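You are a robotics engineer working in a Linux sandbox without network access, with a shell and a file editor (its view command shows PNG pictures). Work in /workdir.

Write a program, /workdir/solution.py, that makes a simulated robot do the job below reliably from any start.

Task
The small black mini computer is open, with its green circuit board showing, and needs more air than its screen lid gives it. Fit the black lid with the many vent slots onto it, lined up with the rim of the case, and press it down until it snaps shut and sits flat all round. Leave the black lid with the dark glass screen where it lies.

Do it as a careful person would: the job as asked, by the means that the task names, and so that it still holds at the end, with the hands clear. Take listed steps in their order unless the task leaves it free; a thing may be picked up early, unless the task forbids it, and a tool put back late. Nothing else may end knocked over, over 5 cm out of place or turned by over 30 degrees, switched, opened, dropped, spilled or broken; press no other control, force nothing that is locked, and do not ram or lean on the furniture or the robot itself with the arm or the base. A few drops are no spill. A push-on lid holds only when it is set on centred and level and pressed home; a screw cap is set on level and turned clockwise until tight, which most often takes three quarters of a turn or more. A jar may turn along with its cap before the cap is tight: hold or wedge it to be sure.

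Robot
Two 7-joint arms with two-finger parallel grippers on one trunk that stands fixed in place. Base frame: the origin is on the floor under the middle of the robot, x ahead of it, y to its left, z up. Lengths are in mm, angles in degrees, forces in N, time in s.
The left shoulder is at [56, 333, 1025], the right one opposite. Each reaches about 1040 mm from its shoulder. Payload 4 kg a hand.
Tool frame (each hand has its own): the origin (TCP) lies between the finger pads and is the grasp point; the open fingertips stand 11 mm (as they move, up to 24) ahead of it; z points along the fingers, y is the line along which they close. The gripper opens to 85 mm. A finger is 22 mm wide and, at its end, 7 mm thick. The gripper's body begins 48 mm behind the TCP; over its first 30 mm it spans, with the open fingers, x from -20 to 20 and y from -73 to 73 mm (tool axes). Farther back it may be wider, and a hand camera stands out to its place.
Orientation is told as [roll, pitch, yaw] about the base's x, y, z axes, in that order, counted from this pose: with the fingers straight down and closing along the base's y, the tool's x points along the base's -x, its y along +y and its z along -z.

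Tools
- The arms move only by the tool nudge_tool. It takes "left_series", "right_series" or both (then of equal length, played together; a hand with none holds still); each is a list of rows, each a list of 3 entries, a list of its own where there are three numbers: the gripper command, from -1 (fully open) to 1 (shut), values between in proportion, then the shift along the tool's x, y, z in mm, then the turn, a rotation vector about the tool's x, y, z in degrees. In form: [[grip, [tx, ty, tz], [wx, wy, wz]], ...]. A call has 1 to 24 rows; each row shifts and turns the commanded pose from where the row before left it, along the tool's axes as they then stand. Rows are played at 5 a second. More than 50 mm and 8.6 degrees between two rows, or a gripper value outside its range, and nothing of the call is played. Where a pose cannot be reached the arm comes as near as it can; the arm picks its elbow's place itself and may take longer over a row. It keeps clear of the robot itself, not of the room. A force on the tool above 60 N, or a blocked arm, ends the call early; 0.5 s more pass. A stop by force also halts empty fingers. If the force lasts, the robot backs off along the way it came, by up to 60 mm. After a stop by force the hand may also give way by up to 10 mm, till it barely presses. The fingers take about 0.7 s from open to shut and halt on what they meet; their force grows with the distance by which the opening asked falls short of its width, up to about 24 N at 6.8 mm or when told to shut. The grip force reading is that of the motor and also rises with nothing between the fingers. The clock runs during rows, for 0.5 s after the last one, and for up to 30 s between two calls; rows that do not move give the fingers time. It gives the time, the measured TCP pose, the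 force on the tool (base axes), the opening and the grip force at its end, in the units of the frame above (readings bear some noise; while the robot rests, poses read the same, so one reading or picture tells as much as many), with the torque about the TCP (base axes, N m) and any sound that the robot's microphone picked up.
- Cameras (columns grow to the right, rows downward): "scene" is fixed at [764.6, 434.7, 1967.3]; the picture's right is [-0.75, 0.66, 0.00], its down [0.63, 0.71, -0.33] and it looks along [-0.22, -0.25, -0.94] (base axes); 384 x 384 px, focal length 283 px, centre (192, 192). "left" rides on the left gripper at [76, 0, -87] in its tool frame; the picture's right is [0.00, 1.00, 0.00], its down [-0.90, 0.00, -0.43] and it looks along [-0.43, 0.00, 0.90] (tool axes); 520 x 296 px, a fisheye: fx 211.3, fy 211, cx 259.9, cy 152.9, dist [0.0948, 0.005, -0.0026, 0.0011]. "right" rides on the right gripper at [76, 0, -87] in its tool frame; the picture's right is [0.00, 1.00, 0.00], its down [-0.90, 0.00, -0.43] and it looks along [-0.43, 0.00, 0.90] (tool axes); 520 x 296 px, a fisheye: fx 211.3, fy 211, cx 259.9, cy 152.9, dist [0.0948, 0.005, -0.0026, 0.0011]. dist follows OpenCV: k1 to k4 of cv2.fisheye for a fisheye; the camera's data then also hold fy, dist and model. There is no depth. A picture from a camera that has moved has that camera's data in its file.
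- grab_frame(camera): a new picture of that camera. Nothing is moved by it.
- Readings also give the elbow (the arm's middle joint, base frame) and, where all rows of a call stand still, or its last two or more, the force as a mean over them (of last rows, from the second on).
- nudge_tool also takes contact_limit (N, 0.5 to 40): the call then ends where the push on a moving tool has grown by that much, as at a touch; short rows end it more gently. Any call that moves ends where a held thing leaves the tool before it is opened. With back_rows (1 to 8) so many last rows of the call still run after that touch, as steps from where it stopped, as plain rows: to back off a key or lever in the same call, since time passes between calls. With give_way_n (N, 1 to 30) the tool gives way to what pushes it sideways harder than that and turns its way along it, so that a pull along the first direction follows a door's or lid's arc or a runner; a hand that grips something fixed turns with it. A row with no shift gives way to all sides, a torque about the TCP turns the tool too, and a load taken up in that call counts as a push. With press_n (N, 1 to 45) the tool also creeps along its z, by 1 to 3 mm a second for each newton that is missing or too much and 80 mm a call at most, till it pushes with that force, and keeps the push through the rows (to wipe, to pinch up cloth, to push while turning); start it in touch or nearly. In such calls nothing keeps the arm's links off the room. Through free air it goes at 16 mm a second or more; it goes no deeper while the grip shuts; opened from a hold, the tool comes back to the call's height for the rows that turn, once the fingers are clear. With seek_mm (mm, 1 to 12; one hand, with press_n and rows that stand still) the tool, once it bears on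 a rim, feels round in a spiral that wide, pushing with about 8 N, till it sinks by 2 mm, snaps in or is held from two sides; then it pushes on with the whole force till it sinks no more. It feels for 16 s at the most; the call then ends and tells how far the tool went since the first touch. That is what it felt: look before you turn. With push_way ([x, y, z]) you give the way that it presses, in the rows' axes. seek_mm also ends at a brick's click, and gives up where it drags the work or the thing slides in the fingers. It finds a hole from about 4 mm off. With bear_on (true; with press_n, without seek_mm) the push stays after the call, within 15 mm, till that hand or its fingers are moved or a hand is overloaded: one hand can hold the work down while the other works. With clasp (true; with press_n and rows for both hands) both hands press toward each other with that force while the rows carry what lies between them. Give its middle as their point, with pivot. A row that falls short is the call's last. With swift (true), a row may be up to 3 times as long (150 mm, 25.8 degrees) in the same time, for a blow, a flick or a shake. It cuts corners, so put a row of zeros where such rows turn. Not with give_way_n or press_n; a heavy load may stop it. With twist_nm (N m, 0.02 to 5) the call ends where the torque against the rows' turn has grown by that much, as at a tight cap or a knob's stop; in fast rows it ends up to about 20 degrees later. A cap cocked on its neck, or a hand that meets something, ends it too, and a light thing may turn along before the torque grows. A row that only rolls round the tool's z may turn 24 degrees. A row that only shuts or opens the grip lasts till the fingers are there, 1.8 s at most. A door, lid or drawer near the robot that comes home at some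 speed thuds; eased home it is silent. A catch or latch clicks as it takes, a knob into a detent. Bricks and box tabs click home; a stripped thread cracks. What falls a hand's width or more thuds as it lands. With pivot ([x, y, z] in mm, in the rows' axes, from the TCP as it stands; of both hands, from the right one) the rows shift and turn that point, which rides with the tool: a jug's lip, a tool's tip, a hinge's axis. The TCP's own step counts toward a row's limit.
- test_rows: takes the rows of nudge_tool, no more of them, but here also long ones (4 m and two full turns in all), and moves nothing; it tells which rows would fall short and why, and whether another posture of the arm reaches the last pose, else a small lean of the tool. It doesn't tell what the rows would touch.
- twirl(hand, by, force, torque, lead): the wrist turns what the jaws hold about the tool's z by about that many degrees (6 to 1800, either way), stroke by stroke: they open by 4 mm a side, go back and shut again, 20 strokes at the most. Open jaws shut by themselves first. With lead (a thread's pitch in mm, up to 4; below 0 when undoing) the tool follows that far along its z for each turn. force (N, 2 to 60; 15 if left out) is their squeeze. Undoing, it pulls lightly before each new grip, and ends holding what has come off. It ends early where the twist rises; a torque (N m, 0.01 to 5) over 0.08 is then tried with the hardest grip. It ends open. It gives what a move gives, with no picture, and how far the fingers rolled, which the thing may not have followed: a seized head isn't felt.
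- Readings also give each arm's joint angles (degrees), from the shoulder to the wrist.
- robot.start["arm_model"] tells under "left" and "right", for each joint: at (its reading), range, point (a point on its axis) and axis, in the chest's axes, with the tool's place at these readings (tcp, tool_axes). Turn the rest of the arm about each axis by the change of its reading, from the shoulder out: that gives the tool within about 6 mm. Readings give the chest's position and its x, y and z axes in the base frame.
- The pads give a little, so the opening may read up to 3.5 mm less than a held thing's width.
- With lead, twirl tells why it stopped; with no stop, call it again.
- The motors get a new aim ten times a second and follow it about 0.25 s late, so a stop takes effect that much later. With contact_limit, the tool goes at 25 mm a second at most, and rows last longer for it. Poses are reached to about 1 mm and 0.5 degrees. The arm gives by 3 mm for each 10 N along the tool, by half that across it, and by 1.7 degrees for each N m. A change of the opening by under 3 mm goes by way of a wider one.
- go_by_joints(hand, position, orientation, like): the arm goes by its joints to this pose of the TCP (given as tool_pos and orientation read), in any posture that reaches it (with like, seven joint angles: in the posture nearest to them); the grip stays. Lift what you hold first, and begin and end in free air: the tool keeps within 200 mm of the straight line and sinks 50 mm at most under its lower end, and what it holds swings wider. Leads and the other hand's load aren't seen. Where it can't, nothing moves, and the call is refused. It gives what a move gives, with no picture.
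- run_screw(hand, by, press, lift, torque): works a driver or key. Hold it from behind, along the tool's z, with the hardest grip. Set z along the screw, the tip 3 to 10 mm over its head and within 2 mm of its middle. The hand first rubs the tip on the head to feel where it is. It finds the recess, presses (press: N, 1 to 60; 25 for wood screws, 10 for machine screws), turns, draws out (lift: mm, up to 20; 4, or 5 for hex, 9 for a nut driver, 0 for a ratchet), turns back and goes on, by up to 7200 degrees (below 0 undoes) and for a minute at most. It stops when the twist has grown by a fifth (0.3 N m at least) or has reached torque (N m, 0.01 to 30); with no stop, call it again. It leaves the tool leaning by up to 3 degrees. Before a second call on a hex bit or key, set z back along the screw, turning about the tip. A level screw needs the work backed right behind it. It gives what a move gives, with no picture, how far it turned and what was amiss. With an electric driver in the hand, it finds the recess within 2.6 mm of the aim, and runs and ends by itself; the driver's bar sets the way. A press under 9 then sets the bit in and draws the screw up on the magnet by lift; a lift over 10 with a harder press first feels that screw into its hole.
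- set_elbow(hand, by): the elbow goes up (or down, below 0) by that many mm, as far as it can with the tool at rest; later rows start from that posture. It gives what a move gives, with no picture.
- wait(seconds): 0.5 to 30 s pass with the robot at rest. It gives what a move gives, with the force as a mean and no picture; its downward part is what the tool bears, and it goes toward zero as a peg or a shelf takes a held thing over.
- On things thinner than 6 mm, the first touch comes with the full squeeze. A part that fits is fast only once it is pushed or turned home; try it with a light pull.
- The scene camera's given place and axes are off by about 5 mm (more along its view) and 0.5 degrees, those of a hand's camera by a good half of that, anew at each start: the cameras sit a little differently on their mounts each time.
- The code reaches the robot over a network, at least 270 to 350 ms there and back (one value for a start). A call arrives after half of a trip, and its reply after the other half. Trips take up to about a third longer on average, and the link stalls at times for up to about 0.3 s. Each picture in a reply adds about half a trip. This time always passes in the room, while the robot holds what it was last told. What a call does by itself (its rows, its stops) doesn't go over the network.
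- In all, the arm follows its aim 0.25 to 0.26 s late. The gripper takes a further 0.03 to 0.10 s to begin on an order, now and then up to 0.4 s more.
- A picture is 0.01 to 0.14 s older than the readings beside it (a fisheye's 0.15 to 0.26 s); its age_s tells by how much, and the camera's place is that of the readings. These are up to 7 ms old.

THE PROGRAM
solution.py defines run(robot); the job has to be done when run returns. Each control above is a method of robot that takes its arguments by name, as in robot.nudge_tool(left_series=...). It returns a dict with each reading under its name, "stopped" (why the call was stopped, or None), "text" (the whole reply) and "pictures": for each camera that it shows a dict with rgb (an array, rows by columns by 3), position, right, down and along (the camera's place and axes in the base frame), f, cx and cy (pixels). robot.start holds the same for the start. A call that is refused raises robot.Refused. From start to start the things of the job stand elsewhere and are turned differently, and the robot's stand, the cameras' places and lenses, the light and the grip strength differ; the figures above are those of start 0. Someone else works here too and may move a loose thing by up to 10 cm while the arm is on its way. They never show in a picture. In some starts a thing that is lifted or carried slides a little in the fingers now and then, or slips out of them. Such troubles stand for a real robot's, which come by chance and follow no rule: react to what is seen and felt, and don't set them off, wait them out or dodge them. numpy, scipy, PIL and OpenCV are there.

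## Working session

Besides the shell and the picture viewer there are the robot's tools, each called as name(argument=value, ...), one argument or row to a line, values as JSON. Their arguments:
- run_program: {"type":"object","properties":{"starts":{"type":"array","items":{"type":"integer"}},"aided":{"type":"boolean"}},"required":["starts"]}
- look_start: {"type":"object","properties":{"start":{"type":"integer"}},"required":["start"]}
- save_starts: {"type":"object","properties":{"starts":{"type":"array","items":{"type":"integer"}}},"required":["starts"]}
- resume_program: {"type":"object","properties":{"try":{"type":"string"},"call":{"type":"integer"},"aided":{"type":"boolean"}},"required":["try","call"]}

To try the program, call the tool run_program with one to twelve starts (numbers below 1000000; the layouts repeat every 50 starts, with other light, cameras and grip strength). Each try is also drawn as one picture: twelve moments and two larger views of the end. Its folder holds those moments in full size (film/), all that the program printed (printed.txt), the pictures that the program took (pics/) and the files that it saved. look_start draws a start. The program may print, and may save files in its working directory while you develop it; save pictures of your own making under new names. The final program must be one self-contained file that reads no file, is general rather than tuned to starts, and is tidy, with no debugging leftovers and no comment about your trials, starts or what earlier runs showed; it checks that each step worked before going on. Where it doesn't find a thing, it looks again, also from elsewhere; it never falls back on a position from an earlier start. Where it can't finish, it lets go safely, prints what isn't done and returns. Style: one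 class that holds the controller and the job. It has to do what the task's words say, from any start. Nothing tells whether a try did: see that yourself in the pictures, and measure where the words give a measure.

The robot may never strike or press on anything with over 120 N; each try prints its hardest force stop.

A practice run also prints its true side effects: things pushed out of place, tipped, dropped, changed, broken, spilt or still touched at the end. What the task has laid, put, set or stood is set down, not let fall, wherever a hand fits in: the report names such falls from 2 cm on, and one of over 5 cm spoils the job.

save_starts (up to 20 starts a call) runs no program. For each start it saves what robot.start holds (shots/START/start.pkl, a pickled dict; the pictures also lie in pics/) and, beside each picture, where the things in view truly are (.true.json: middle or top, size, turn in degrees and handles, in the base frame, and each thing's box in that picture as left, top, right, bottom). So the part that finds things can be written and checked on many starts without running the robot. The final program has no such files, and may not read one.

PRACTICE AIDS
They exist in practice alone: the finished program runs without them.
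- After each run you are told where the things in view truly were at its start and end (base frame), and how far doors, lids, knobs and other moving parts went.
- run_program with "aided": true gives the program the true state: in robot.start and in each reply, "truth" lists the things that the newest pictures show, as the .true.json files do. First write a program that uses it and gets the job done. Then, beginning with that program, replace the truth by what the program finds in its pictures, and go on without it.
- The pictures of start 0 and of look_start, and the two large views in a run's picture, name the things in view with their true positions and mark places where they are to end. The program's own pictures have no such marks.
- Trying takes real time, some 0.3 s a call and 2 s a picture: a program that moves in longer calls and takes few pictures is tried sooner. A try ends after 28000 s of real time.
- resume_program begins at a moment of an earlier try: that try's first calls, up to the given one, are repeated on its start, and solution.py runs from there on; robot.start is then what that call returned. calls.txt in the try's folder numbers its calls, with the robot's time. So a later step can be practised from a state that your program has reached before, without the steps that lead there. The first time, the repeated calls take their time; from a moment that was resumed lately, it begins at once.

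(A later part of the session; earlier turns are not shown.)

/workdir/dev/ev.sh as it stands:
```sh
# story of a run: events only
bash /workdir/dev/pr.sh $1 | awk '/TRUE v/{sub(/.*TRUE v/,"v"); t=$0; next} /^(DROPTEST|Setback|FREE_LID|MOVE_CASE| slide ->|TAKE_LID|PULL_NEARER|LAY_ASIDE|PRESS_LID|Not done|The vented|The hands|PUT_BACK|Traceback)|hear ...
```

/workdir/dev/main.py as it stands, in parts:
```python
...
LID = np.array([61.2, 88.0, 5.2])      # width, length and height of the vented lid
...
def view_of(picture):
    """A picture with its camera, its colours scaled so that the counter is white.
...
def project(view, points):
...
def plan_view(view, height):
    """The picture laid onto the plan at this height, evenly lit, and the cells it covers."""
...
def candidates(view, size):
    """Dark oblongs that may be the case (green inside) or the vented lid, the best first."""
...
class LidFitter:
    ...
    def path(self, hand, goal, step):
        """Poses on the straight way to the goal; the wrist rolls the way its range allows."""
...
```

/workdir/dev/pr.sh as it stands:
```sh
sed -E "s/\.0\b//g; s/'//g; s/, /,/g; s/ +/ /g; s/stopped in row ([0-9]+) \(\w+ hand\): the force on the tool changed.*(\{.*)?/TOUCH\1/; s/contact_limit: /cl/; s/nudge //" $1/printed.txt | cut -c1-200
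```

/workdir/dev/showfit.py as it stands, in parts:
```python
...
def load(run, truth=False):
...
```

run_program(
  starts=[1,2,3,5,6,10,19],
  aided=true,
)

```text
start 1: the program ran to its end; ended at 1500 s after 408 calls; force stops 0; side effects: computer was pushed out of place; monitor stand was pushed out of place; picture: runs/013_start1/film.png
truly, at the start (base frame, mm): black mini computer middle [785.0, 315.0, 913.0], turned -150.0 degrees; perforated lid middle [705.0, 87.0, 907.0], turned 3.0 degrees; wide window lid middle [708.0, 96.0, 902.0], turned 179.0 degrees; vented lid middle [780.0, -200.0, 902.0], turned 0.0 degrees; ribbed camera lid middle [772.0, 88.0, 912.0], turned 2.0 degrees; camera box middle [772.0, 88.0, 907.0], turned 2.0 degrees
truly, at the end (base frame, mm): black mini computer middle [735.0, 381.0, 913.0], turned -149.0 degrees; vented lid middle [750.0, 415.0, 930.0], turned 33.0 degrees
truly, parts that move: right click key slides from 0 (shut) to 1 (open) mm: -0 at the start, -0 to -0 on the way, -0 at the end; delete key slides from 0 (shut) to 1 (open) mm: -0 at the start, -0 to -0 on the way, -0 at the end; backspace key slides from 0 (shut) to 1 (open) mm: -0 at the start, -0 to -0 on the way, -0 at the end; f ten key slides from 0 (shut) to 1 (open) mm: -0 at the start, -0 to -0 on the way, -0 at the end; backslash key slides from 0 (shut) to 1 (open) mm: -0 at the start, -0 to -0 on the way, -0 at the end; zero key slides from 0 (shut) to 1 (open) mm: -0 at the start, -0 to -0 on the way, -0 at the end; left click key slides from 0 (shut) to 1 (open) mm: -0 at the start, -0 to -0 on the way, -0 at the end; top left unit drawer slides from 0 (shut) to 475 (open) mm: 0 at the start, 0 to 0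 on the way, 0 at the end

start 2: the program ran to its end; ended at 1650 s after 506 calls; force stops 0; side effects: none; picture: runs/013_start2/film.png
truly, at the start (base frame, mm): black mini computer middle [666.0, 97.0, 913.0], turned -109.0 degrees
truly, at the end (base frame, mm): black mini computer middle [664.0, 95.0, 913.0], turned -107.0 degrees; crumb middle [636.0, 326.0, 901.0], turned 20.0 degrees; vented lid middle [598.0, 126.0, 918.0], turned 77.0 degrees
truly, parts that move: top left unit drawer slides from 0 (shut) to 475 (open) mm: 0 at the start, 0 to 0 on the way, 0 at the end; keyboard power switch slides from 0 (shut) to 4 (open) mm: -0 at the start, -0 to -0 on the way, -0 at the end; help key slides from 0 (shut) to 1 (open) mm: -0 at the start, -0 to -0 on the way, -0 at the end; ok key slides from 0 (shut) to 1 (open) mm: -0 at the start, -0 to -0 on the way, -0 at the end; desktop key slides from 0 (shut) to 1 (open) mm: -0 at the start, -0 to -0 on the way, -0 at the end; end key slides from 0 (shut) to 1 (open) mm: -0 at the start, -0 to -0 on the way, -0 at the end; music key slides from 0 (shut) to 1 (open) mm: -0 at the start, -0 to -0 on the way, -0 at the end; search key slides from 0 (shut) to 1 (open) mm: -0 at the start, -0 to -0 on the way, -0 at the end

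start 3: the program ran to its end; ended at 1331 s after 517 calls; force stops 0; side effects: none; picture: runs/013_start3/film.png
truly, at the start (base frame, mm): black mini computer middle [754.0, 370.0, 913.0], turned 59.0 degrees
truly, at the end (base frame, mm): black mini computer middle [738.0, 381.0, 913.0], turned 60.0 degrees; vented lid middle [738.0, 381.0, 928.0], turned 60.0 degrees
truly, parts that move: delete key slides from 0 (shut) to 1 (open) mm: -0 at the start, -0 to -0 on the way, -0 at the end; right click key slides from 0 (shut) to 1 (open) mm: -0 at the start, -0 to -0 on the way, -0 at the end; backspace key slides from 0 (shut) to 1 (open) mm: -0 at the start, -0 to -0 on the way, -0 at the end; f ten key slides from 0 (shut) to 1 (open) mm: -0 at the start, -0 to -0 on the way, -0 at the end; backslash key slides from 0 (shut) to 1 (open) mm: -0 at the start, -0 to -0 on the way, -0 at the end; left click key slides from 0 (shut) to 1 (open) mm: -0 at the start, -0 to -0 on the way, -0 at the end; reset button slides from 0 (shut) to 0 (open) mm: -0 at the start, -0 to -0 on the way, -0 at the end; top left unit drawer slides from 0 (shut) to 475 (open) mm: 0 at the start, 0 to 0 on the way, 0 at the end

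start 5: the program ran to its end; ended at 1287 s after 538 calls; force stops 0; side effects: crumb was pushed out of place; picture: runs/013_start5/film.png
truly, at the start (base frame, mm): black mini computer middle [650.0, 274.0, 913.0], turned -42.0 degrees
truly, at the end (base frame, mm): black mini computer middle [647.0, 279.0, 913.0], turned -44.0 degrees; vented lid middle [647.0, 279.0, 928.0], turned 136.0 degrees
truly, parts that move: keyboard power switch slides from 0 (shut) to 4 (open) mm: -0 at the start, -0 to -0 on the way, -0 at the end; board power button slides from 0 (shut) to 0 (open) mm: -0 at the start, -0 to -0 on the way, -0 at the end; right click key slides from 0 (shut) to 1 (open) mm: -0 at the start, -0 to -0 on the way, -0 at the end; delete key slides from 0 (shut) to 1 (open) mm: -0 at the start, -0 to -0 on the way, -0 at the end; f ten key slides from 0 (shut) to 1 (open) mm: -0 at the start, -0 to -0 on the way, -0 at the end; backspace key slides from 0 (shut) to 1 (open) mm: -0 at the start, -0 to -0 on the way, -0 at the end; search key slides from 0 (shut) to 1 (open) mm: -0 at the start, -0 to -0 on the way, -0 at the end; top left unit drawer slides from 0 (shut) to 475 (open) mm: 0 at the start, 0 to 0 on the way, 0 at the end

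start 6: the program ran to its end; ended at 1309 s after 519 calls; force stops 0; side effects: none; picture: runs/013_start6/film.png
truly, at the start (base frame, mm): black mini computer middle [593.0, 11.0, 913.0], turned 83.0 degrees; perforated lid middle [655.0, 137.0, 907.0], turned 3.0 degrees; wide window lid middle [658.0, 146.0, 902.0], turned 179.0 degrees; ribbed camera lid middle [722.0, 138.0, 912.0], turned 2.0 degrees; camera box middle [722.0, 138.0, 907.0], turned 2.0 degrees
truly, at the end (base frame, mm): black mini computer middle [595.0, 10.0, 913.0], turned 84.0 degrees
truly, parts that move: left click key slides from 0 (shut) to 1 (open) mm: -0 at the start, -0 to -0 on the way, -0 at the end; top left unit drawer slides from 0 (shut) to 475 (open) mm: 0 at the start, 0 to 0 on the way, 0 at the end; space key slides from 0 (shut) to 1 (open) mm: -0 at the start, -0 to -0 on the way, -0 at the end; search key slides from 0 (shut) to 1 (open) mm: -0 at the start, -0 to -0 on the way, -0 at the end; desktop key slides from 0 (shut) to 1 (open) mm: -0 at the start, -0 to -0 on the way, -0 at the end; help key slides from 0 (shut) to 1 (open) mm: -0 at the start, -0 to -0 on the way, -0 at the end; mail key slides from 0 (shut) to 1 (open) mm: -0 at the start, -0 to -0 on the way, -0 at the end; web key slides from 0 (shut) to 1 (open) mm: -0 at the start, -0 to -0 on the way, -0 at the end

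start 10: the program ran to its end; ended at 1329 s after 460 calls; force stops 0; side effects: none; picture: runs/013_start10/film.png
truly, at the start (base frame, mm): black mini computer middle [756.0, 345.0, 913.0], turned 22.0 degrees
truly, at the end (base frame, mm): black mini computer middle [743.0, 344.0, 913.0], turned 17.0 degrees; vented lid middle [743.0, 344.0, 928.0], turned 17.0 degrees
truly, parts that move: right click key slides from 0 (shut) to 1 (open) mm: -0 at the start, -0 to -0 on the way, -0 at the end; delete key slides from 0 (shut) to 1 (open) mm: -0 at the start, -0 to -0 on the way, -0 at the end; backspace key slides from 0 (shut) to 1 (open) mm: -0 at the start, -0 to -0 on the way, -0 at the end; f ten key slides from 0 (shut) to 1 (open) mm: -0 at the start, -0 to -0 on the way, -0 at the end; backslash key slides from 0 (shut) to 1 (open) mm: -0 at the start, -0 to -0 on the way, -0 at the end; zero key slides from 0 (shut) to 1 (open) mm: -0 at the start, -0 to -0 on the way, -0 at the end; left click key slides from 0 (shut) to 1 (open) mm: -0 at the start, -0 to -0 on the way, -0 at the end; top left unit drawer slides from 0 (shut) to 475 (open) mm: 0 at the start, 0 to 0 on the way, 0 at the end

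start 19: the program ran to its end; ended at 1421 s after 525 calls; force stops 0; side effects: none; picture: runs/013_start19/film.png
truly, at the start (base frame, mm): black mini computer middle [599.0, -20.0, 913.0], turned 80.0 degrees; perforated lid middle [655.0, 87.0, 907.0], turned 3.0 degrees; wide window lid middle [658.0, 96.0, 902.0], turned 179.0 degrees; vented lid middle [730.0, -200.0, 902.0], turned 0.0 degrees
truly, at the end (base frame, mm): black mini computer middle [655.0, -85.0, 913.0], turned 76.0 degrees
truly, parts that move: top left unit drawer slides from 0 (shut) to 475 (open) mm: 0 at the start, 0 to 0 on the way, 0 at the end; search key slides from 0 (shut) to 1 (open) mm: -0 at the start, -0 to -0 on the way, -0 at the end; desktop key slides from 0 (shut) to 1 (open) mm: -0 at the start, -0 to -0 on the way, -0 at the end; mail key slides from 0 (shut) to 1 (open) mm: -0 at the start, -0 to -0 on the way, -0 at the end; help key slides from 0 (shut) to 1 (open) mm: -0 at the start, -0 to -0 on the way, -0 at the end; web key slides from 0 (shut) to 1 (open) mm: -0 at the start, -0 to -0 on the way, -0 at the end; softer key slides from 0 (shut) to 1 (open) mm: -0 at the start, -0 to -0 on the way, -0 at the end; mute key slides from 0 (shut) to 1 (open) mm: -0 at the start, -0 to -0 on the way, -0 at the end
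```

```bash
cd /workdir; for s in 1 2 5; do echo "== $s"; bash dev/ev.sh runs/013_start$s | grep -v 'press_at\|FREE_LID [a-z]*$' | cut -c1-125 ; done
```

```text
== 1
44: FREE_LID right  |v [780,-200,902] 0 t0 [900,905]
61:  slide -> [-52. -0.1 -0. ]
76: MOVE_CASE left  |v [729,-201,902] 0 t0 [900,905]
93:  slide -> [-51.9 -30.2 -0. ]
116: TAKE_LID right
127: LAY_ASIDE right [612. 64.]  |v [729,-201,903] 0 t0 [900,905]
164: TAKE_LID left  |v [612,64,902] 0 t0 [900,905]
177: DROPTEST [ 8.6 21.8 0. ] 0  |v [612,64,903] 0 t0 [900,905]
182: Setback: test drop.
219: TAKE_LID left  |v [733,407,927] 30 t4 [921,934]
225: Setback: the fingers did not get hold of the lid.
257: Setback: a part is not where it was expected.  |v [750,415,930] 33 t75 [900,960]
507: Setback: the vented lid was not found.
729: Setback: the vented lid was not found.
948: Setback: the vented lid was not found.
951: Not done: the vented lid is not snapped onto the computer.
== 2
33: FREE_LID right  |v [830,-200,902] 0 t0 [900,905]
51:  slide -> [-104. 0.4 -0. ]
75: TAKE_LID right  |v [725,-199,902] 0 t0 [900,905]
87: LAY_ASIDE right [646. -12.]  |v [724,-199,903] 0 t0 [900,905]
124: TAKE_LID left  |v [647,-11,902] 0 t0 [900,905]
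137: DROPTEST [26.6 22.4 0. ] 0  |v [647,-11,903] 0 t0 [900,905]
141: Setback: test drop.
160: FREE_LID left  |v [665,158,915] 79 t25 [900,931]
182:  slide -> [ 5.7 31.5 -0. ]
208: FREE_LID left  |v [665,166,902] 77 t0 [900,905]
225:  slide -> [-50.6 12.1 -0. ]
267: TAKE_LID left  |v [615,178,902] 76 t0 [900,905]
279: DROPTEST [-23.7 -7.3 0. ] 0  |v [615,178,903] 76 t0 [900,905]
283: Setback: test drop.
304: FREE_LID left  |v [655,42,915] 74 t26 [900,931]
330:  slide -> [ -8.8 -30.8 -0. ]
359: FREE_LID left  |v [652,33,902] 73 t0 [900,905]
376:  slide -> [-65.1 19.6 -0. ]
425: TAKE_LID left  |v [586,53,902] 73 t0 [900,905]
438: DROPTEST [ 1.2 34.7 0. ] 0  |v [586,53,903] 73 t0 [900,905]
442: Setback: test drop.
476: TAKE_LID left  |v [632,106,928] 73 t0 [925,930]
488: DROPTEST [11.1 31.8 0. ] 0
492: Setback: test drop.
509: FREE_LID left  |v [607,130,919] 77 t19 [900,938]
532:  slide -> [-7.9 1.5 -0. ]
567: FREE_LID left  |v [601,133,918] 75 t17 [900,935]
590:  slide -> [-0.5 -8. -0. ]
619: FREE_LID left  |v [598,126,918] 77 t17 [900,935]
653: Setback: a part is not where it was expected.
805: Setback: the vented lid was not found.
967: Setback: the vented lid was not found.
1140: Setback: the vented lid was not found.
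1143: Not done: the vented lid is not snapped onto the computer.
== 5
33: FREE_LID right  |v [780,-250,902] 0 t0 [900,905]
50:  slide -> [-44. -0.2 -0. ]
74: TAKE_LID right  |v [736,-251,902] 0 t0 [900,905]
85: LAY_ASIDE right [614. 12.]  |v [736,-251,903] 0 t0 [900,905]
88: Setback: the lid slipped out of the fingers.
112: TAKE_LID right  |v [656,-106,902] 4 t0 [900,905]
123: LAY_ASIDE right [610. 68.]  |v [656,-106,903] 4 t0 [900,905]
126: Setback: the lid slipped out of the fingers.
160: TAKE_LID left  |v [626,8,902] 5 t0 [900,905]
173: DROPTEST [53. 38.1 0. ] 0  |v [625,8,903] 5 t0 [900,905]
176: Setback: the lid slipped out of the fingers.
210: TAKE_LID left  |v [617,62,902] 31 t0 [900,905]
223: DROPTEST [ 33.7 -21.1 0. ] 0
228: Setback: test drop.
265: TAKE_LID left  |v [646,306,927] 138 t5 [919,934]
274: Setback: the fingers did not get hold of the lid.
297: Setback: a part is not where it was expected.  |v [621,322,915] 133 t25 [900,931]
327:  slide -> [-24.5 26.4 -0. ]
354: FREE_LID left  |v [613,327,902] 137 t0 [900,905]
371:  slide -> [35.8 37.7 -0. ]
413: TAKE_LID left  |v [649,365,902] 136 t0 [900,905]
426: DROPTEST [-33.6 50.1 0. ] 0  |v [649,365,903] 136 t0 [900,905]
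431: Setback: test drop.
452: FREE_LID left  |v [628,202,918] 140 t17 [900,936]
476:  slide -> [-21.4 -23.8 -0. ]
518: TAKE_LID left  |v [616,185,902] 145 t0 [900,905]
531: DROPTEST [ 26.6 -24.7 0. ] 0  |v [616,185,903] 145 t0 [900,905]
536: Setback: test drop.
621: FREE_LID left  |v [629,332,915] 130 t25 [900,931]
645:  slide -> [-20.2 24.8 -0. ]
675: FREE_LID left  |v [623,341,902] 132 t0 [900,905]
692:  slide -> [29.6 26.9 -0. ]
734: TAKE_LID left  |v [653,367,902] 132 t0 [900,905]
749: Setback: the lid slipped out of the fingers.  |v [653,367,903] 132 t0 [900,905]
791: TAKE_LID left  |v [603,267,926] 134 t7 [917,934]
798: Setback: the fingers did not get hold of the lid.
819: TAKE_LID left  |v [600,271,925] 133 t7 [917,934]
825: Setback: the fingers did not get hold of the lid.
831: FREE_LID left  |v [582,297,915] 151 t25 [900,931]
852: Setback: a part is not where it was expected.
883:  slide -> [-10.4 5.9 -0. ]
907: FREE_LID left  |v [575,299,902] 147 t0 [900,905]
924:  slide -> [41.5 63.7 -0. ]
948: FREE_LID left  |v [617,363,902] 147 t0 [900,905]
965:  slide -> [ 6.7 -4.4 -0. ]
989: FREE_LID left  |v [624,359,902] 147 t0 [900,905]
1006:  slide -> [ 8.8 13.4 -0. ]
1048: TAKE_LID left  |v [634,373,902] 147 t0 [900,905]
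1087: PRESS_LID left  |v [647,279,929] 136 t0 [927,932]
1092: heard: snap} 
1110: The vented lid is snapped shut and sits flat on the computer.
```

View /workdir/runs/013_start1/film.png

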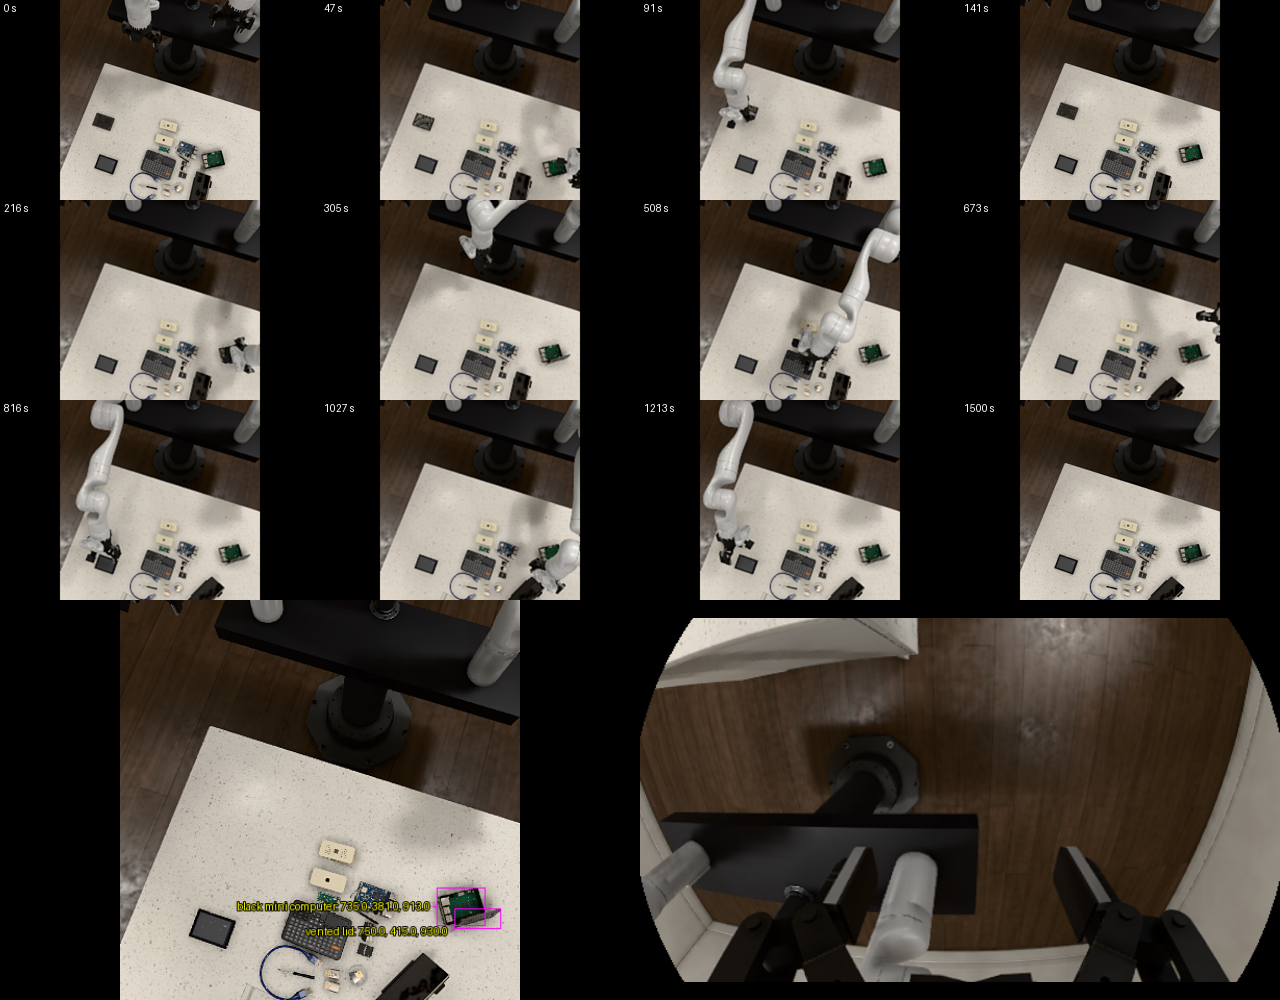

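```bash
cd /workdir && for s in 3 6 10 19; do echo "== $s"; bash dev/ev.sh runs/013_start$s | grep  'Setback\|Not done\|The vented\|TAKE_LID.*t[1-9]\|FREE_LID.*t[1-9]\|TAKE_LID.*92[0-9]\]' | grep -v 'test drop' | cut -c1-125 ; done; python3 - <<'EOF'
import json,glob
seen={}
for n in range(20):
    T={}
    for f in glob.glob(f'/workdir/shots/{n}/**/*.true.json',recursive=True):
        d=json.load(open(f)); d=d if isinstance(d,list) else d.get('things',d)
        for t in d: T[t['name']]=t
    if 'vented lid' not in T: continue
    l=T['vented lid']['centre']
    for k,t in T.items():
        if 'foot_top_z' in t and t['foot_top_z'][1]>916: seen[k]=([t['centre'][0]-l[0],t['centre'][1]-l[1]],t.get('size'),t['foot_top_z'])
for k,v in seen.items(): print(k,v)
EOF
grep -h ' held ' runs/0{08,09,13}*/printed.txt | tr -d '[],' | awk '{a=($3<0?-$3:$3); b=($2<0?-$2:$2); p=($5<0?-$5:$5); if(a>2||b>2||p>2) print}' | head -20
```

```text
== 3
197: FREE_LID left  |v [686,421,920] 86 t19 [900,939]
349: FREE_LID left  |v [693,431,919] 53 t20 [900,937]
406: FREE_LID left  |v [686,436,917] 51 t18 [900,934]
464: Setback: the lid did not follow the fingers.  |v [684,437,916] 50 t18 [900,933]
531: FREE_LID left  |v [676,443,915] 49 t17 [900,931]
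589: Setback: the lid did not follow the fingers.  |v [675,444,915] 49 t17 [900,931]
652: Setback: the lid did not follow the fingers.
866: FREE_LID left  |v [674,403,919] 52 t19 [900,938]
928: FREE_LID left  |v [659,410,916] 57 t17 [900,932]
989: FREE_LID left  |v [656,412,915] 59 t17 [900,931]
1122: The vented lid is snapped shut and sits flat on the computer.
== 6
127: FREE_LID left  |v [660,18,918] -92 t20 [900,937]
188: FREE_LID left  |v [668,18,917] -90 t18 [900,933]
255: Setback: a part did not slide freely.
277: Setback: a part is not where it was expected.  |v [687,2,902] -89 t0 [900,905]
385: FREE_LID left  |v [530,21,920] -100 t22 [900,940]
445: FREE_LID left  |v [523,24,917] -101 t19 [900,935]
505: FREE_LID left  |v [519,26,917] -102 t18 [900,933]
563: FREE_LID left  |v [511,28,915] -103 t17 [900,931]
671: FREE_LID left  |v [529,34,918] -106 t20 [900,935]
731: FREE_LID left  |v [522,36,916] -108 t18 [900,933]
791: FREE_LID left  |v [514,38,915] -108 t17 [900,931]
851: FREE_LID left  |v [506,41,915] -108 t17 [900,930]
897: Setback: the lid did not follow the fingers.  |v [503,42,902] -106 t0 [900,905]
1119: The vented lid is snapped shut and sits flat on the computer.
== 10
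217: TAKE_LID left  |v [727,395,928] 39 t0 [925,930]
256: FREE_LID left  |v [693,455,919] 26 t22 [900,937]
318: FREE_LID left  |v [689,464,917] 27 t19 [900,933]
376: FREE_LID left  |v [687,469,916] 28 t18 [900,931]
438: FREE_LID left  |v [680,480,915] 27 t17 [900,930]
484: Setback: the lid did not follow the fingers.  |v [679,480,902] 25 t0 [900,905]
552: FREE_LID left  |v [729,326,917] 10 t19 [900,934]
606: Setback: the lid did not follow the fingers.  |v [730,323,916] 9 t18 [900,933]
669: FREE_LID left  |v [730,310,915] 8 t17 [900,931]
781: FREE_LID left  |v [663,449,917] 50 t19 [900,934]
842: FREE_LID left  |v [660,450,916] 49 t18 [900,933]
1013: The vented lid is snapped shut and sits flat on the computer.  |v [743,344,928] 17 t0 [926,931]
== 19
98: FREE_LID right  |v [715,-107,919] -108 t22 [900,938]
155: FREE_LID right  |v [719,-108,918] -110 t20 [900,936]
208: Setback: the lid did not follow the fingers.  |v [722,-109,917] -111 t20 [900,934]
270: FREE_LID right  |v [725,-109,916] -111 t19 [900,933]
327: FREE_LID right  |v [731,-110,915] -111 t17 [900,931]
380: Setback: the lid did not follow the fingers.
435: Setback: the lid did not follow the fingers.  |v [733,-112,915] -111 t17 [900,931]
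555: FREE_LID right  |v [623,-25,915] -93 t25 [900,931]
705: FREE_LID right  |v [674,-29,915] -111 t25 [900,931]
855: FREE_LID right  |v [717,-104,918] -110 t21 [900,937]
915: FREE_LID right  |v [720,-105,918] -110 t20 [900,935]
972: FREE_LID right  |v [724,-106,917] -110 t19 [900,934]
1025: Setback: the lid did not follow the fingers.  |v [724,-106,917] -110 t19 [900,933]
1083: Setback: the lid did not follow the fingers.
1220: The vented lid is snapped shut and sits flat on the computer.
black mini computer ([-131.0, 180.0], [62.0, 88.0, 25.0], [900.0, 925.0])
blue computer board ([0.0, 399.0], [56.0, 87.0, 18.0], [900.0, 918.0])
  #84 191.8 nudge r  637.2 26.7 951.5 -0.1 0.0 -89.9 F0.5 0.1 0.5 gap 49.2 q31 61 -5 24 4 96 58 stopped in row 14 (right hand): the held thing left the tool; the commanded pose is now the measured 
  #147 319.1 nudge l  701.2 447.2 954.3 0.0 -1.1 -92.9 F-0.4 1.8 0.2 gap 49.0 q-8 54 8 38 -8 89 -74 stopped in row 4 (left hand): the held thing left the tool; the commanded pose is now the measured o 
  #87 183.6 nudge r  658.6 -57.3 953.9 0.1 -0.1 -94.0 F-0.8 2.0 -0.2 gap 49.3 q23 55 -6 36 5 89 60 stopped in row 7 (right hand): the held thing left the tool; the commanded pose is now the measured  
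     held -1.05 -0.27 17.93  2.1 -0.   0.6
  #29 64.1 nudge r  698.4 -174.1 951.1 0.0 0.0 -111.1 F1.0 0.6 -0.6 gap 49.0  stopped in row 5 (right hand): the held thing left the tool; the commanded pose is now the measured 
  #53 109.1 nudge r  679.0 -60.5 953.5 -0.2 -0.1 -178.5 F0.6 0.0 0.3 gap 49.3  stopped in row 1 (right hand): the held thing left the tool; the commanded pose is now the measured 
  #75 161.2 nudge r  663.0 -75.2 952.8 -0.3 0.5 -165.3 F0.6 0.0 0.8 gap 0.0  stopped in row 4 (right hand): the held thing left the tool; the commanded pose is now the measured 
Setback: the right hand did not get through: stopped in row 4 (right hand): the held thing left the tool; the commanded pose is now the measured one.
Not done: the vented lid is not shut and flat on the computer as the right hand did not get through: stopped in row 4 (right hand): the held thing left the tool; the commanded pose is now the measured one.
  #47 107.4 nudge r  709.0 -193.3 953.9 -0.1 0.0 -89.3 F-0.4 1.7 0.5 gap 49.0  stopped in row 5 (right hand): the held thing left the tool; the commanded pose is now the measured 
  #89 189.7 nudge l  695.5 209.9 955.4 0.1 0.3 -162.3 F-0.8 0.9 -1.2 gap 49.2  stopped in row 16 (left hand): the held thing left the tool; the commanded pose is now the measured 
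  #114 229.9 nudge l  717.0 267.5 954.6 0.0 0.0 -165.6 F0.5 1.8 0.2 gap 49.3  stopped in row 6 (left hand): the held thing left the tool; the commanded pose is now the measured o
  #347 744.6 nudge l  680.2 285.2 954.0 0.0 -0.3 -132.3 F-0.5 0.3 0.2 gap 49.5  stopped in row 1 (left hand): the held thing left the tool; the commanded pose is now the measured o
  #50 115.2 nudge r  662.4 -92.2 955.1 -0.1 0.3 -89.2 F-0.3 1.5 -0.1 gap 49.3  stopped in row 11 (right hand): the held thing left the tool; the commanded pose is now the measured
  #69 156.2 nudge r  609.6 70.2 953.3 -0.2 -0.2 -85.0 F-0.2 0.7 -0.1 gap 49.4  stopped in row 11 (right hand): the held thing left the tool; the commanded pose is now the measured
  #93 201.9 nudge l  609.6 133.6 953.6 -0.1 0.2 155.6 F0.6 0.1 0.4 gap 49.3  stopped in row 10 (left hand): the held thing left the tool; the commanded pose is now the measured 
  #360 889.0 nudge l  610.2 246.6 952.5 -0.3 -0.1 -133.7 F-1.2 -0.6 1.2 gap 49.0  stopped in row 6 (left hand): the held thing left the tool; the commanded pose is now the measured o
```

```bash
cd /workdir && bash dev/pr.sh runs/013_start2 | sed -n '600,680p' | grep 'locate\|INSPECT\|Setback' | cut -c1-120; bash dev/pr.sh runs/013_start5 | sed -n '536,620p' | grep 'locate\|INSPECT\|Setback' | cut -c1-120
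```

```text
INSPECT left L[606.4 127.7 910. ] yaw 86.5 tilt 4.7
 fit126 locate L[598.1 126.3 920.5] yaw 76.6 tilt 20.6 match 0.49
INSPECT_RAISED left L[598.1 126.3 920.5] yaw 76.6 tilt 20.6
 fit127 locate L[585.1 127.9 923.3] yaw -105.5 tilt 23.5 match 0.14
 fit128 locate L[598.4 127. 916.9] yaw 77.8 tilt 16.4 match 0.59
INSPECT left L[598.4 127. 916.9] yaw 77.8 tilt 16.4
 fit135 locate L[598.2 126.3 920.2] yaw 77.1 tilt 19.4 match 0.51
INSPECT_RAISED left L[598.2 126.3 920.2] yaw 77.1 tilt 19.4
 fit136 locate L[579.8 129.7 915.9] yaw 78.4 tilt 14 match 0.20
 fit137 locate L[586.9 135.6 906.5] yaw 90.5 tilt 7.3 match 0.20
 fit142 locate L[529.3 398.4 922.7] yaw 0.3 tilt 4.2 match 0.07
INSPECT_RAISED left L[529.3 398.4 922.7] yaw 0.3 tilt 4.2
 fit143 locate L[514.7 420.7 937.1] yaw 3.5 tilt 27.5 match 0.08
 fit144 locate None match 0.00
Setback: a part is not where it was expected.
INSPECT left L[832. 204. 902.6] yaw 0 tilt 0
 fit152 locate None match 0.00
 fit155 locate L[ 528.7 -180. 915.5] yaw 0.2 tilt 13.7 match 0.04
INSPECT_RAISED left L[ 528.7 -180. 915.5] yaw 0.2 tilt 13.7
 fit156 locate None match 0.00
Setback: test drop.
INSPECT left L[647.2 310.7 902.6] yaw 0 tilt 0
 fit118 locate None match 0.00
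INSPECT left L[782. 150. 902.6] yaw 0 tilt 0
 fit125 locate None match 0.00
INSPECT right L[ 944. -170. 902.6] yaw 0 tilt 0
 fit128 locate L[ 948.7 -169.9 905.1] yaw -179.8 tilt 3.8 match 0.03
INSPECT_RAISED right L[ 948.7 -169.9 905.1] yaw -179.8 tilt 3.8
 fit129 locate L[ 947.4 -170.3 905.1] yaw 0.6 tilt 4.2 match 0.07
 fit130 locate L[ 948.7 -170.3 906.3] yaw 0.2 tilt 4.4 match 0.03
 fit133 locate L[ 948.6 -170.1 907.1] yaw -0.3 tilt 3.2 match 0.03
INSPECT_RAISED right L[ 948.6 -170.1 907.1] yaw -0.3 tilt 3.2
 fit134 locate L[ 947.9 -170.2 905.3] yaw 0.9 tilt 3.9 match 0.06
 fit135 locate L[ 948.9 -170.2 906.4] yaw -179.9 tilt 3.2 match 0.03
INSPECT left L[634. 332. 902.6] yaw 130 tilt 0
 fit143 locate L[629.4 332.3 916. ] yaw 129.2 tilt 24.9 match 0.51
INSPECT_RAISED left L[629.4 332.3 916. ] yaw 129.2 tilt 24.9
 fit144 locate L[629.2 332.2 916.5] yaw 129.2 tilt 25 match 0.62
```

```bash
cd /workdir && python3 dev/showfit.py runs/013_start2 136,137 /tmp/f.png; bash dev/pr.sh runs/013_start1 | awk '/^INSPECT/{l=$0} /F\[/{match($0,/F\[[^]]*\]/); split(substr($0,RSTART+2,RLENGTH-3),f,","); if (f[1]^2+f[2]^2+f[3]^2>9 && NR>260) print l, $0}' | cut -c1-190 | head; python3 - <<'EOF'
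import json,glob
f=glob.glob('/workdir/shots/1/**/*scene*.true.json',recursive=True)+glob.glob('/workdir/shots/9/**/*scene*.true.json',recursive=True)
for x in f:
    d=json.load(open(x)); print(x,[ (t['name'],t['centre'],t.get('size')) for t in d])
EOF
grep -h '^     held ' runs/0{08,09,13}*/printed.txt | tr -d '[],' | awk '{a=($3<0?-$3:$3); b=($2<0?-$2:$2); p=($5<0?-$5:$5); n++; if(a>2||b>2||p>2) print} END{print n}' | head
```

```text
     held -1.05 -0.27 17.93  2.1 -0.   0.6
121Traceback (most recent call last):
  File "<stdin>", line 4, in <module>
TypeError: string indices must be integers, not 'str'
```

View /tmp/f.png

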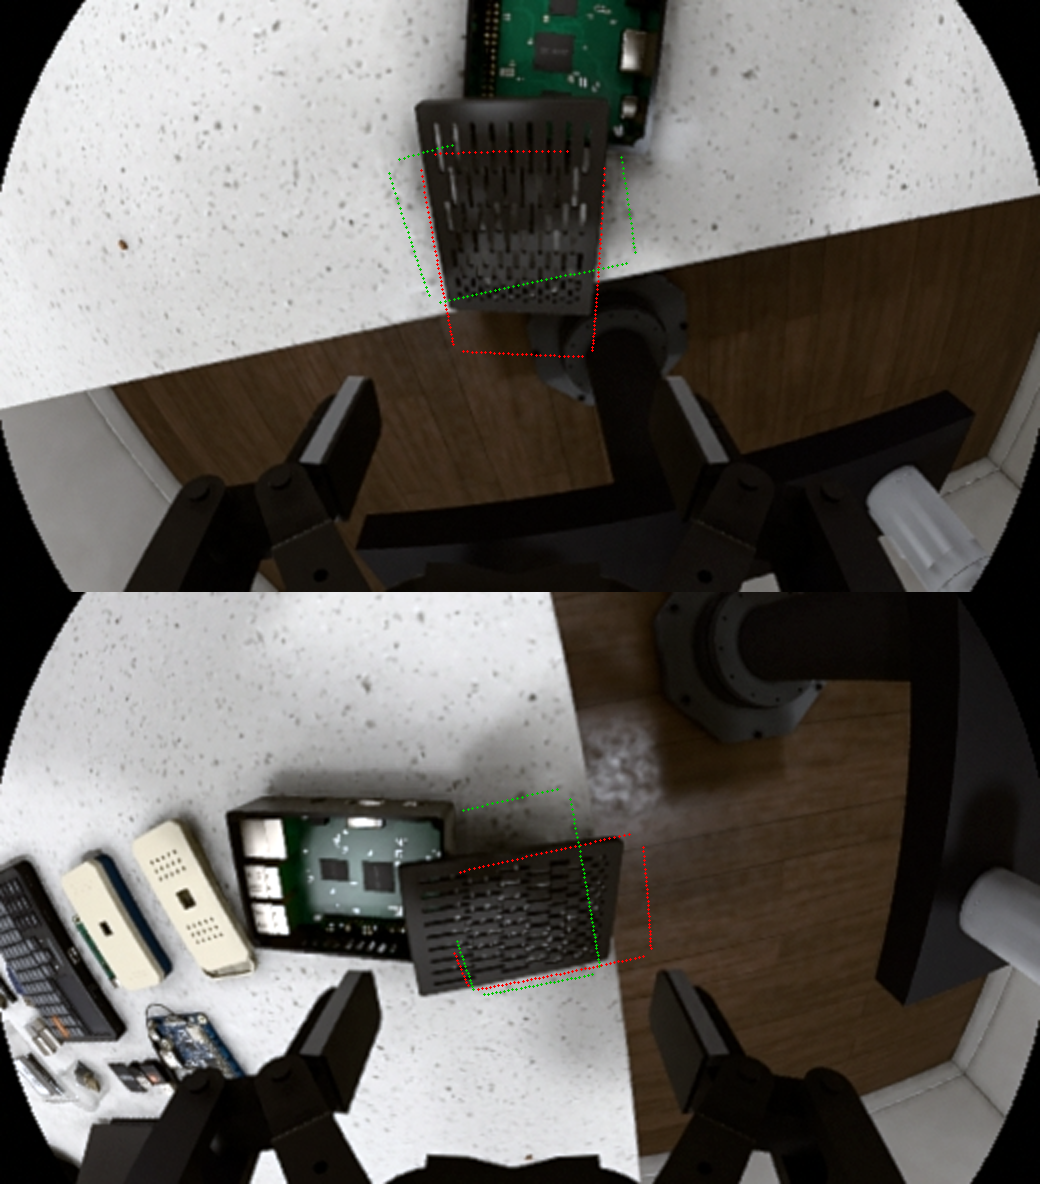

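```bash
cd /workdir && python3 - <<'EOF'
import json,glob
names={}
for x in glob.glob('/workdir/shots/*/**/*.true.json',recursive=True)+glob.glob('/workdir/runs/013_start1/**/*.true.json',recursive=True):
    d=json.load(open(x))
    for t in (d['things'] if isinstance(d,dict) and 'things' in d else d):
        names.setdefault(t['name'],(x.split('/')[3],t['centre'],t.get('size'),t.get('foot_top_z')))
for k,v in names.items(): print(k,v)
EOF
bash dev/pr.sh runs/013_start1 | sed -n '258,507p' | grep -A1 '^INSPECT' | grep -v '^--' | cut -c1-75 | paste - - | head -40; ls runs/013_start1/pics | sed -n '1,24p' | grep png | paste -sd' '
```

```text
black mini computer ('3', [754.0, 370.0, 913.0], [62.0, 88.0, 25.0], [900.0, 925.0])
vented lid ('17', [780.0, -150.0, 902.0], [61.0, 88.0, 5.0], [900.0, 905.0])
perforated lid ('17', [705.0, 137.0, 907.0], [38.0, 78.0, 5.0], [905.0, 910.0])
wide window lid ('9', [708.0, 46.0, 902.0], [38.0, 78.0, 5.0], [900.0, 905.0])
ribbed camera lid ('9', [772.0, 38.0, 912.0], [38.0, 78.0, 5.0], [909.0, 914.0])
blue computer board ('9', [780.0, 149.0, 909.0], [56.0, 87.0, 18.0], [900.0, 918.0])
camera box ('9', [772.0, 38.0, 907.0], [38.0, 78.0, 13.0], [900.0, 913.0])
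green controller board ('9', [811.0, 51.0, 902.0], [21.0, 51.0, 4.0], [900.0, 904.0])
antenna ('9', [822.0, 145.0, 902.0], [5.0, 54.0, 5.0], [900.0, 905.0])
INSPECT right L[ 940. -120. 902.6] yaw 0 tilt 0	 #139 350 r [847.9,-142.1,993] [0,25.9,-166.9] F[0.2,0.4,1.3] gap 85.3 
INSPECT_RAISED right L[ 948.4 -120.4 905. ] yaw 0.2 tilt 3.8	 #145 371.4 r [920,-173.6,947.4] [34.5,7.5,-87.6] F[-0.9,0.3,-0.2] gap 85.3
INSPECT_RAISED right L[ 948.6 -120.2 905.6] yaw -0.1 tilt 4.1	 #155 416.1 r [919.2,-173.5,947.3] [34.3,7.5,-87.5] F[-0.5,-0.9,0.3] gap 85
INSPECT left L[774. 196. 902.6] yaw 0 tilt 0	 #159 442.6 r [352.1,-428.1,1099.8] [-0.1,0,-179.8] F[0,-0.2,0.6] gap 85.3 
INSPECT left L[874. 292. 902.6] yaw 0 tilt 0	 #163 453.8 l [798.9,296.1,1010.1] [0,15.2,177.4] F[-0.1,0.4,-0.5] gap 85 
INSPECT_RAISED left L[897. 298.4 938.3] yaw -90.2 tilt 13.7	 #167 469.7 l [834.8,299.9,977.3] [1,19,179.8] F[0,0.5,-0.2] gap 85 
INSPECT_RAISED left L[864.5 75.3 920.6] yaw 177.9 tilt 6.2	 #175 507.9 l [844.8,128.9,967.9] [-24.2,6.6,86.3] F[-0.2,0.9,-0.3] gap 85 
INSPECT right L[ 640. -250. 902.6] yaw 0 tilt 0	 #179 533.7 l [351.9,427.7,1099.7] [-0.1,0.1,-180] F[0.4,0.2,-0.6] gap 85 
INSPECT right L[ 790. -250. 902.6] yaw 0 tilt 0	 #183 545.6 r [733.1,-254.9,1021] [-0.2,4.7,-173.9] F[-1.1,0.3,-0.1] gap 85
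INSPECT_RAISED right L[473.8 124.7 930.1] yaw 0.3 tilt 5.4	 #189 568.6 r [473.8,78.4,987.2] [-0.1,-0.1,-89.8] F[0.6,-0.5,0.6] gap 85.3
INSPECT right L[640. -50. 902.6] yaw 0 tilt 0	 #193 592.1 r [597.4,-70.8,1026.8] [-0.3,-0.2,-154.4] F[-0.2,-0.8,-0.5] gap
INSPECT right L[790. -50. 902.6] yaw 0 tilt 0	 #195 598.7 r [725.6,-75.4,1015.2] [0,11.2,-159] F[0.1,0.1,0.8] gap 85.3 
INSPECT left L[640. 200. 902.6] yaw 0 tilt 0	 #197 607.5 r [349.8,-429.7,1102.5] [0,0.1,-180] F[0.6,0.6,0.8] gap 85.3 
INSPECT left L[790. 200. 902.6] yaw 0 tilt 0	 #201 618.4 l [732.8,209.2,1018.6] [0.1,5.8,169.9] F[-0.4,-0.3,-0.7] gap 85
INSPECT_RAISED left L[917.6 297.2 935.8] yaw -87.2 tilt 4.3	 #209 647.4 l [855.2,295.9,972] [2.1,21.9,-176.7] F[0.1,0.8,-0.9] gap 85 
INSPECT left L[640. 400. 902.6] yaw 0 tilt 0	 #213 673.2 l [595.6,394.8,1026.1] [0.1,0,-172.9] F[0.2,0,0.9] gap 85 
INSPECT_RAISED left L[468.9 7.4 936.2] yaw 0.5 tilt 21.1	 #221 701.3 l [469.3,50.8,994.6] [0.1,0,90.4] F[0.4,0.3,0.5] gap 85 
INSPECT left L[790. 400. 902.6] yaw 0 tilt 0	 #225 720.3 l [733.7,396.1,1020.1] [0,4.8,-174.4] F[-0.5,-0.2,0.5] gap 85 
INSPECT_RAISED left L[880.9 133.6 915.8] yaw -91.9 tilt 5.7	 #231 742.5 l [820.8,138.3,955.6] [3.7,18.5,178.8] F[0.5,0.3,0.3] gap 85 
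000_left.png 000_right.png 000_scene.png 005_scene.png 007_left.png 010_left.png 013_left.png 015_left.png 018_left.png 020_left.png 024_left.png 026_left.png
```

```bash
cd /workdir && ls runs/013_start1/pics | grep '_left.png' | sed -n '28,50p' | paste -sd' '; python3 - <<'EOF'
import json,glob,cv2,numpy as np
ims=[]
for f in sorted(glob.glob('/workdir/runs/013_start1/pics/*_left.json')):
    d=json.load(open(f)); p=d['position']
    if p[0]>790 and 180<p[1]<420 and len(ims)<8 and int(f.split('/')[-1][:3])>200: ims.append(cv2.imread(f[:-4]+'png')); print(f[-13:],np.round(p))
cv2.imwrite('/tmp/f.png',np.vstack([np.hstack(ims[i:i+2]) for i in (0,2,4)]))
EOF
```

```text
166_left.png 196_left.png 199_left.png 201_left.png 203_left.png 206_left.png 208_left.png 210_left.png 213_left.png 215_left.png 240_left.png 242_left.png 244_left.png 247_left.png 249_left.png 251_left.png 253_left.png 256_left.png 258_left.png 260_left.png 262_left.png 264_left.png 266_left.png
203_left.json [ 878.  301. 1085.]
206_left.json [ 834.  225. 1071.]
242_left.json [ 798.  198. 1114.]
244_left.json [ 852.  331. 1039.]
247_left.json [ 866.  301. 1113.]
251_left.json [ 893.  301. 1082.]
253_left.json [ 852.  224. 1066.]
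269_left.json [ 801.  402. 1114.]
```

View /tmp/f.png

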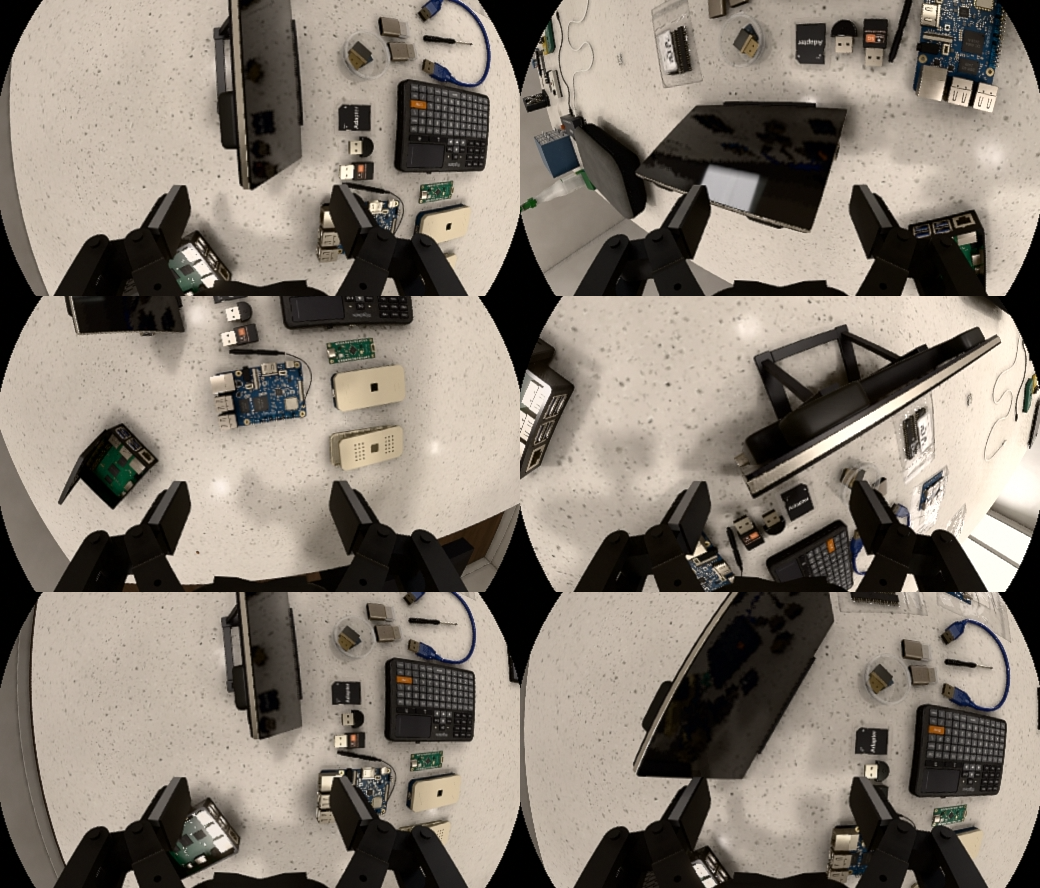

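```bash
cd /workdir && python3 - <<'EOF'
import sys; sys.path.insert(0,'/workdir/dev')
from main import *
import json,glob,pickle
def V(n):
    p=f'/workdir/runs/013_start1/pics/{n}_left'; d=json.load(open(p+'.json')); d['rgb']=cv2.imread(p+'.png')[...,::-1]; return view_of(d)
obs=[(V(203),(245,188)),(V(247),(255,146)),(V(206),(290,231))]
r=least_squares(lambda p:np.concatenate([project(v,p)-q for v,q in obs]),[850,300,980.]); print(r.x.round(),np.abs(r.fun).max())
obs=[(V(203),(302,158)),(V(247),(302,133)),(V(206),(326,108))]
r=least_squares(lambda p:np.concatenate([project(v,p)-q for v,q in obs]),[850,300,980.]); print(r.x.round(),np.abs(r.fun).max())
for n in range(20):
    s=pickle.load(open(f'/workdir/shots/{n}/start.pkl','rb')); T={}
    for x in glob.glob(f'/workdir/shots/{n}/**/*.true.json',recursive=True):
        d=json.load(open(x))
        for t in (d['things'] if isinstance(d,dict) and 'things' in d else d): T[t['name']]=t
    l=candidates(view_of(s['pictures']['scene']),LID)[0].position
    l=np.round((l-[30,0,0])/50)*50+[30,0,0]
    c=np.array(T['black mini computer']['centre'])
    print(n,l[:2],c[:2],'rel',(c-l)[:2],'dist from shoulder',round(min(np.hypot(c[0]-60,abs(c[1])-330),999)))
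EOF
```

```text
[853. 305. 994.] 2.199208855732337
[855. 260. 906.] 2.9110278892037513
0 [ 830. -200.] [708. 409.] rel [-122.  609.] dist from shoulder 653
1 [ 780. -200.] [785. 315.] rel [  5. 515.] dist from shoulder 725
2 [ 830. -200.] [666.  97.] rel [-164.  297.] dist from shoulder 649
3 [ 780. -200.] [754. 370.] rel [-26. 570.] dist from shoulder 695
4 [ 730. -150.] [498.  98.] rel [-232.  248.] dist from shoulder 496
5 [ 780. -250.] [650. 274.] rel [-130.  524.] dist from shoulder 593
6 [ 730. -150.] [593.  11.] rel [-137.  161.] dist from shoulder 621
7 [ 780. -150.] [693. 446.] rel [-87. 596.] dist from shoulder 644
8 [ 780. -150.] [759. 362.] rel [-21. 512.] dist from shoulder 700
9 [ 780. -250.] [613. 103.] rel [-167.  353.] dist from shoulder 598
10 [ 780. -200.] [756. 345.] rel [-24. 545.] dist from shoulder 696
11 [ 780. -200.] [603. 407.] rel [-177.  607.] dist from shoulder 548
12 [ 780. -250.] [680. 293.] rel [-100.  543.] dist from shoulder 621
13 [ 780. -200.] [599.  42.] rel [-181.  242.] dist from shoulder 611
14 [ 780. -200.] [608. 182.] rel [-172.  382.] dist from shoulder 568
15 [ 830. -200.] [751. 332.] rel [-79. 532.] dist from shoulder 691
16 [ 780. -150.] [679. 405.] rel [-101.  555.] dist from shoulder 624
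17 [ 780. -150.] [686. 410.] rel [-94. 560.] dist from shoulder 631
18 [ 780. -250.] [791. 347.] rel [ 11. 597.] dist from shoulder 731
19 [ 730. -200.] [599. -20.] rel [-131.  180.] dist from shoulder 622
```

```bash
cd /workdir && grep -m3 -A3 'MOVE_CASE' runs/010_start1/printed.txt | head -3 | cut -c1-150; python3 - <<'EOF'
import sys; sys.path.insert(0,'/workdir/dev')
from main import *
import json,glob
rows=[]
for run in ('007_start1','010_start1','013_start10','013_start3'):
    fs=sorted(glob.glob(f'/workdir/runs/{run}/pics/*_scene.png')); ims=[]
    for p in (fs[0],fs[-1]):
        d=json.load(open(p[:-3]+'json')); d['rgb']=cv2.imread(p)[...,::-1]; v=view_of(d)
        im=plan_view(v,900)[0][130:330,360:520][::-1,::-1]; ims.append(np.uint8(np.clip(im*220,0,255)))
    rows.append(np.hstack(ims))
cv2.imwrite('/tmp/f.png',np.hstack(rows)[...,::-1])
EOF
```

```text
MOVE_CASE left
INSPECT left C[784.8 315.1 912.7] yaw 30.2 tilt 0.0
  #40 95.3 nudge l  [730.1, 316.7, 1039.3] [-0.1, 4.9, 179.0] F[0.2, 0.1, 0.7] gap 85.1  
```

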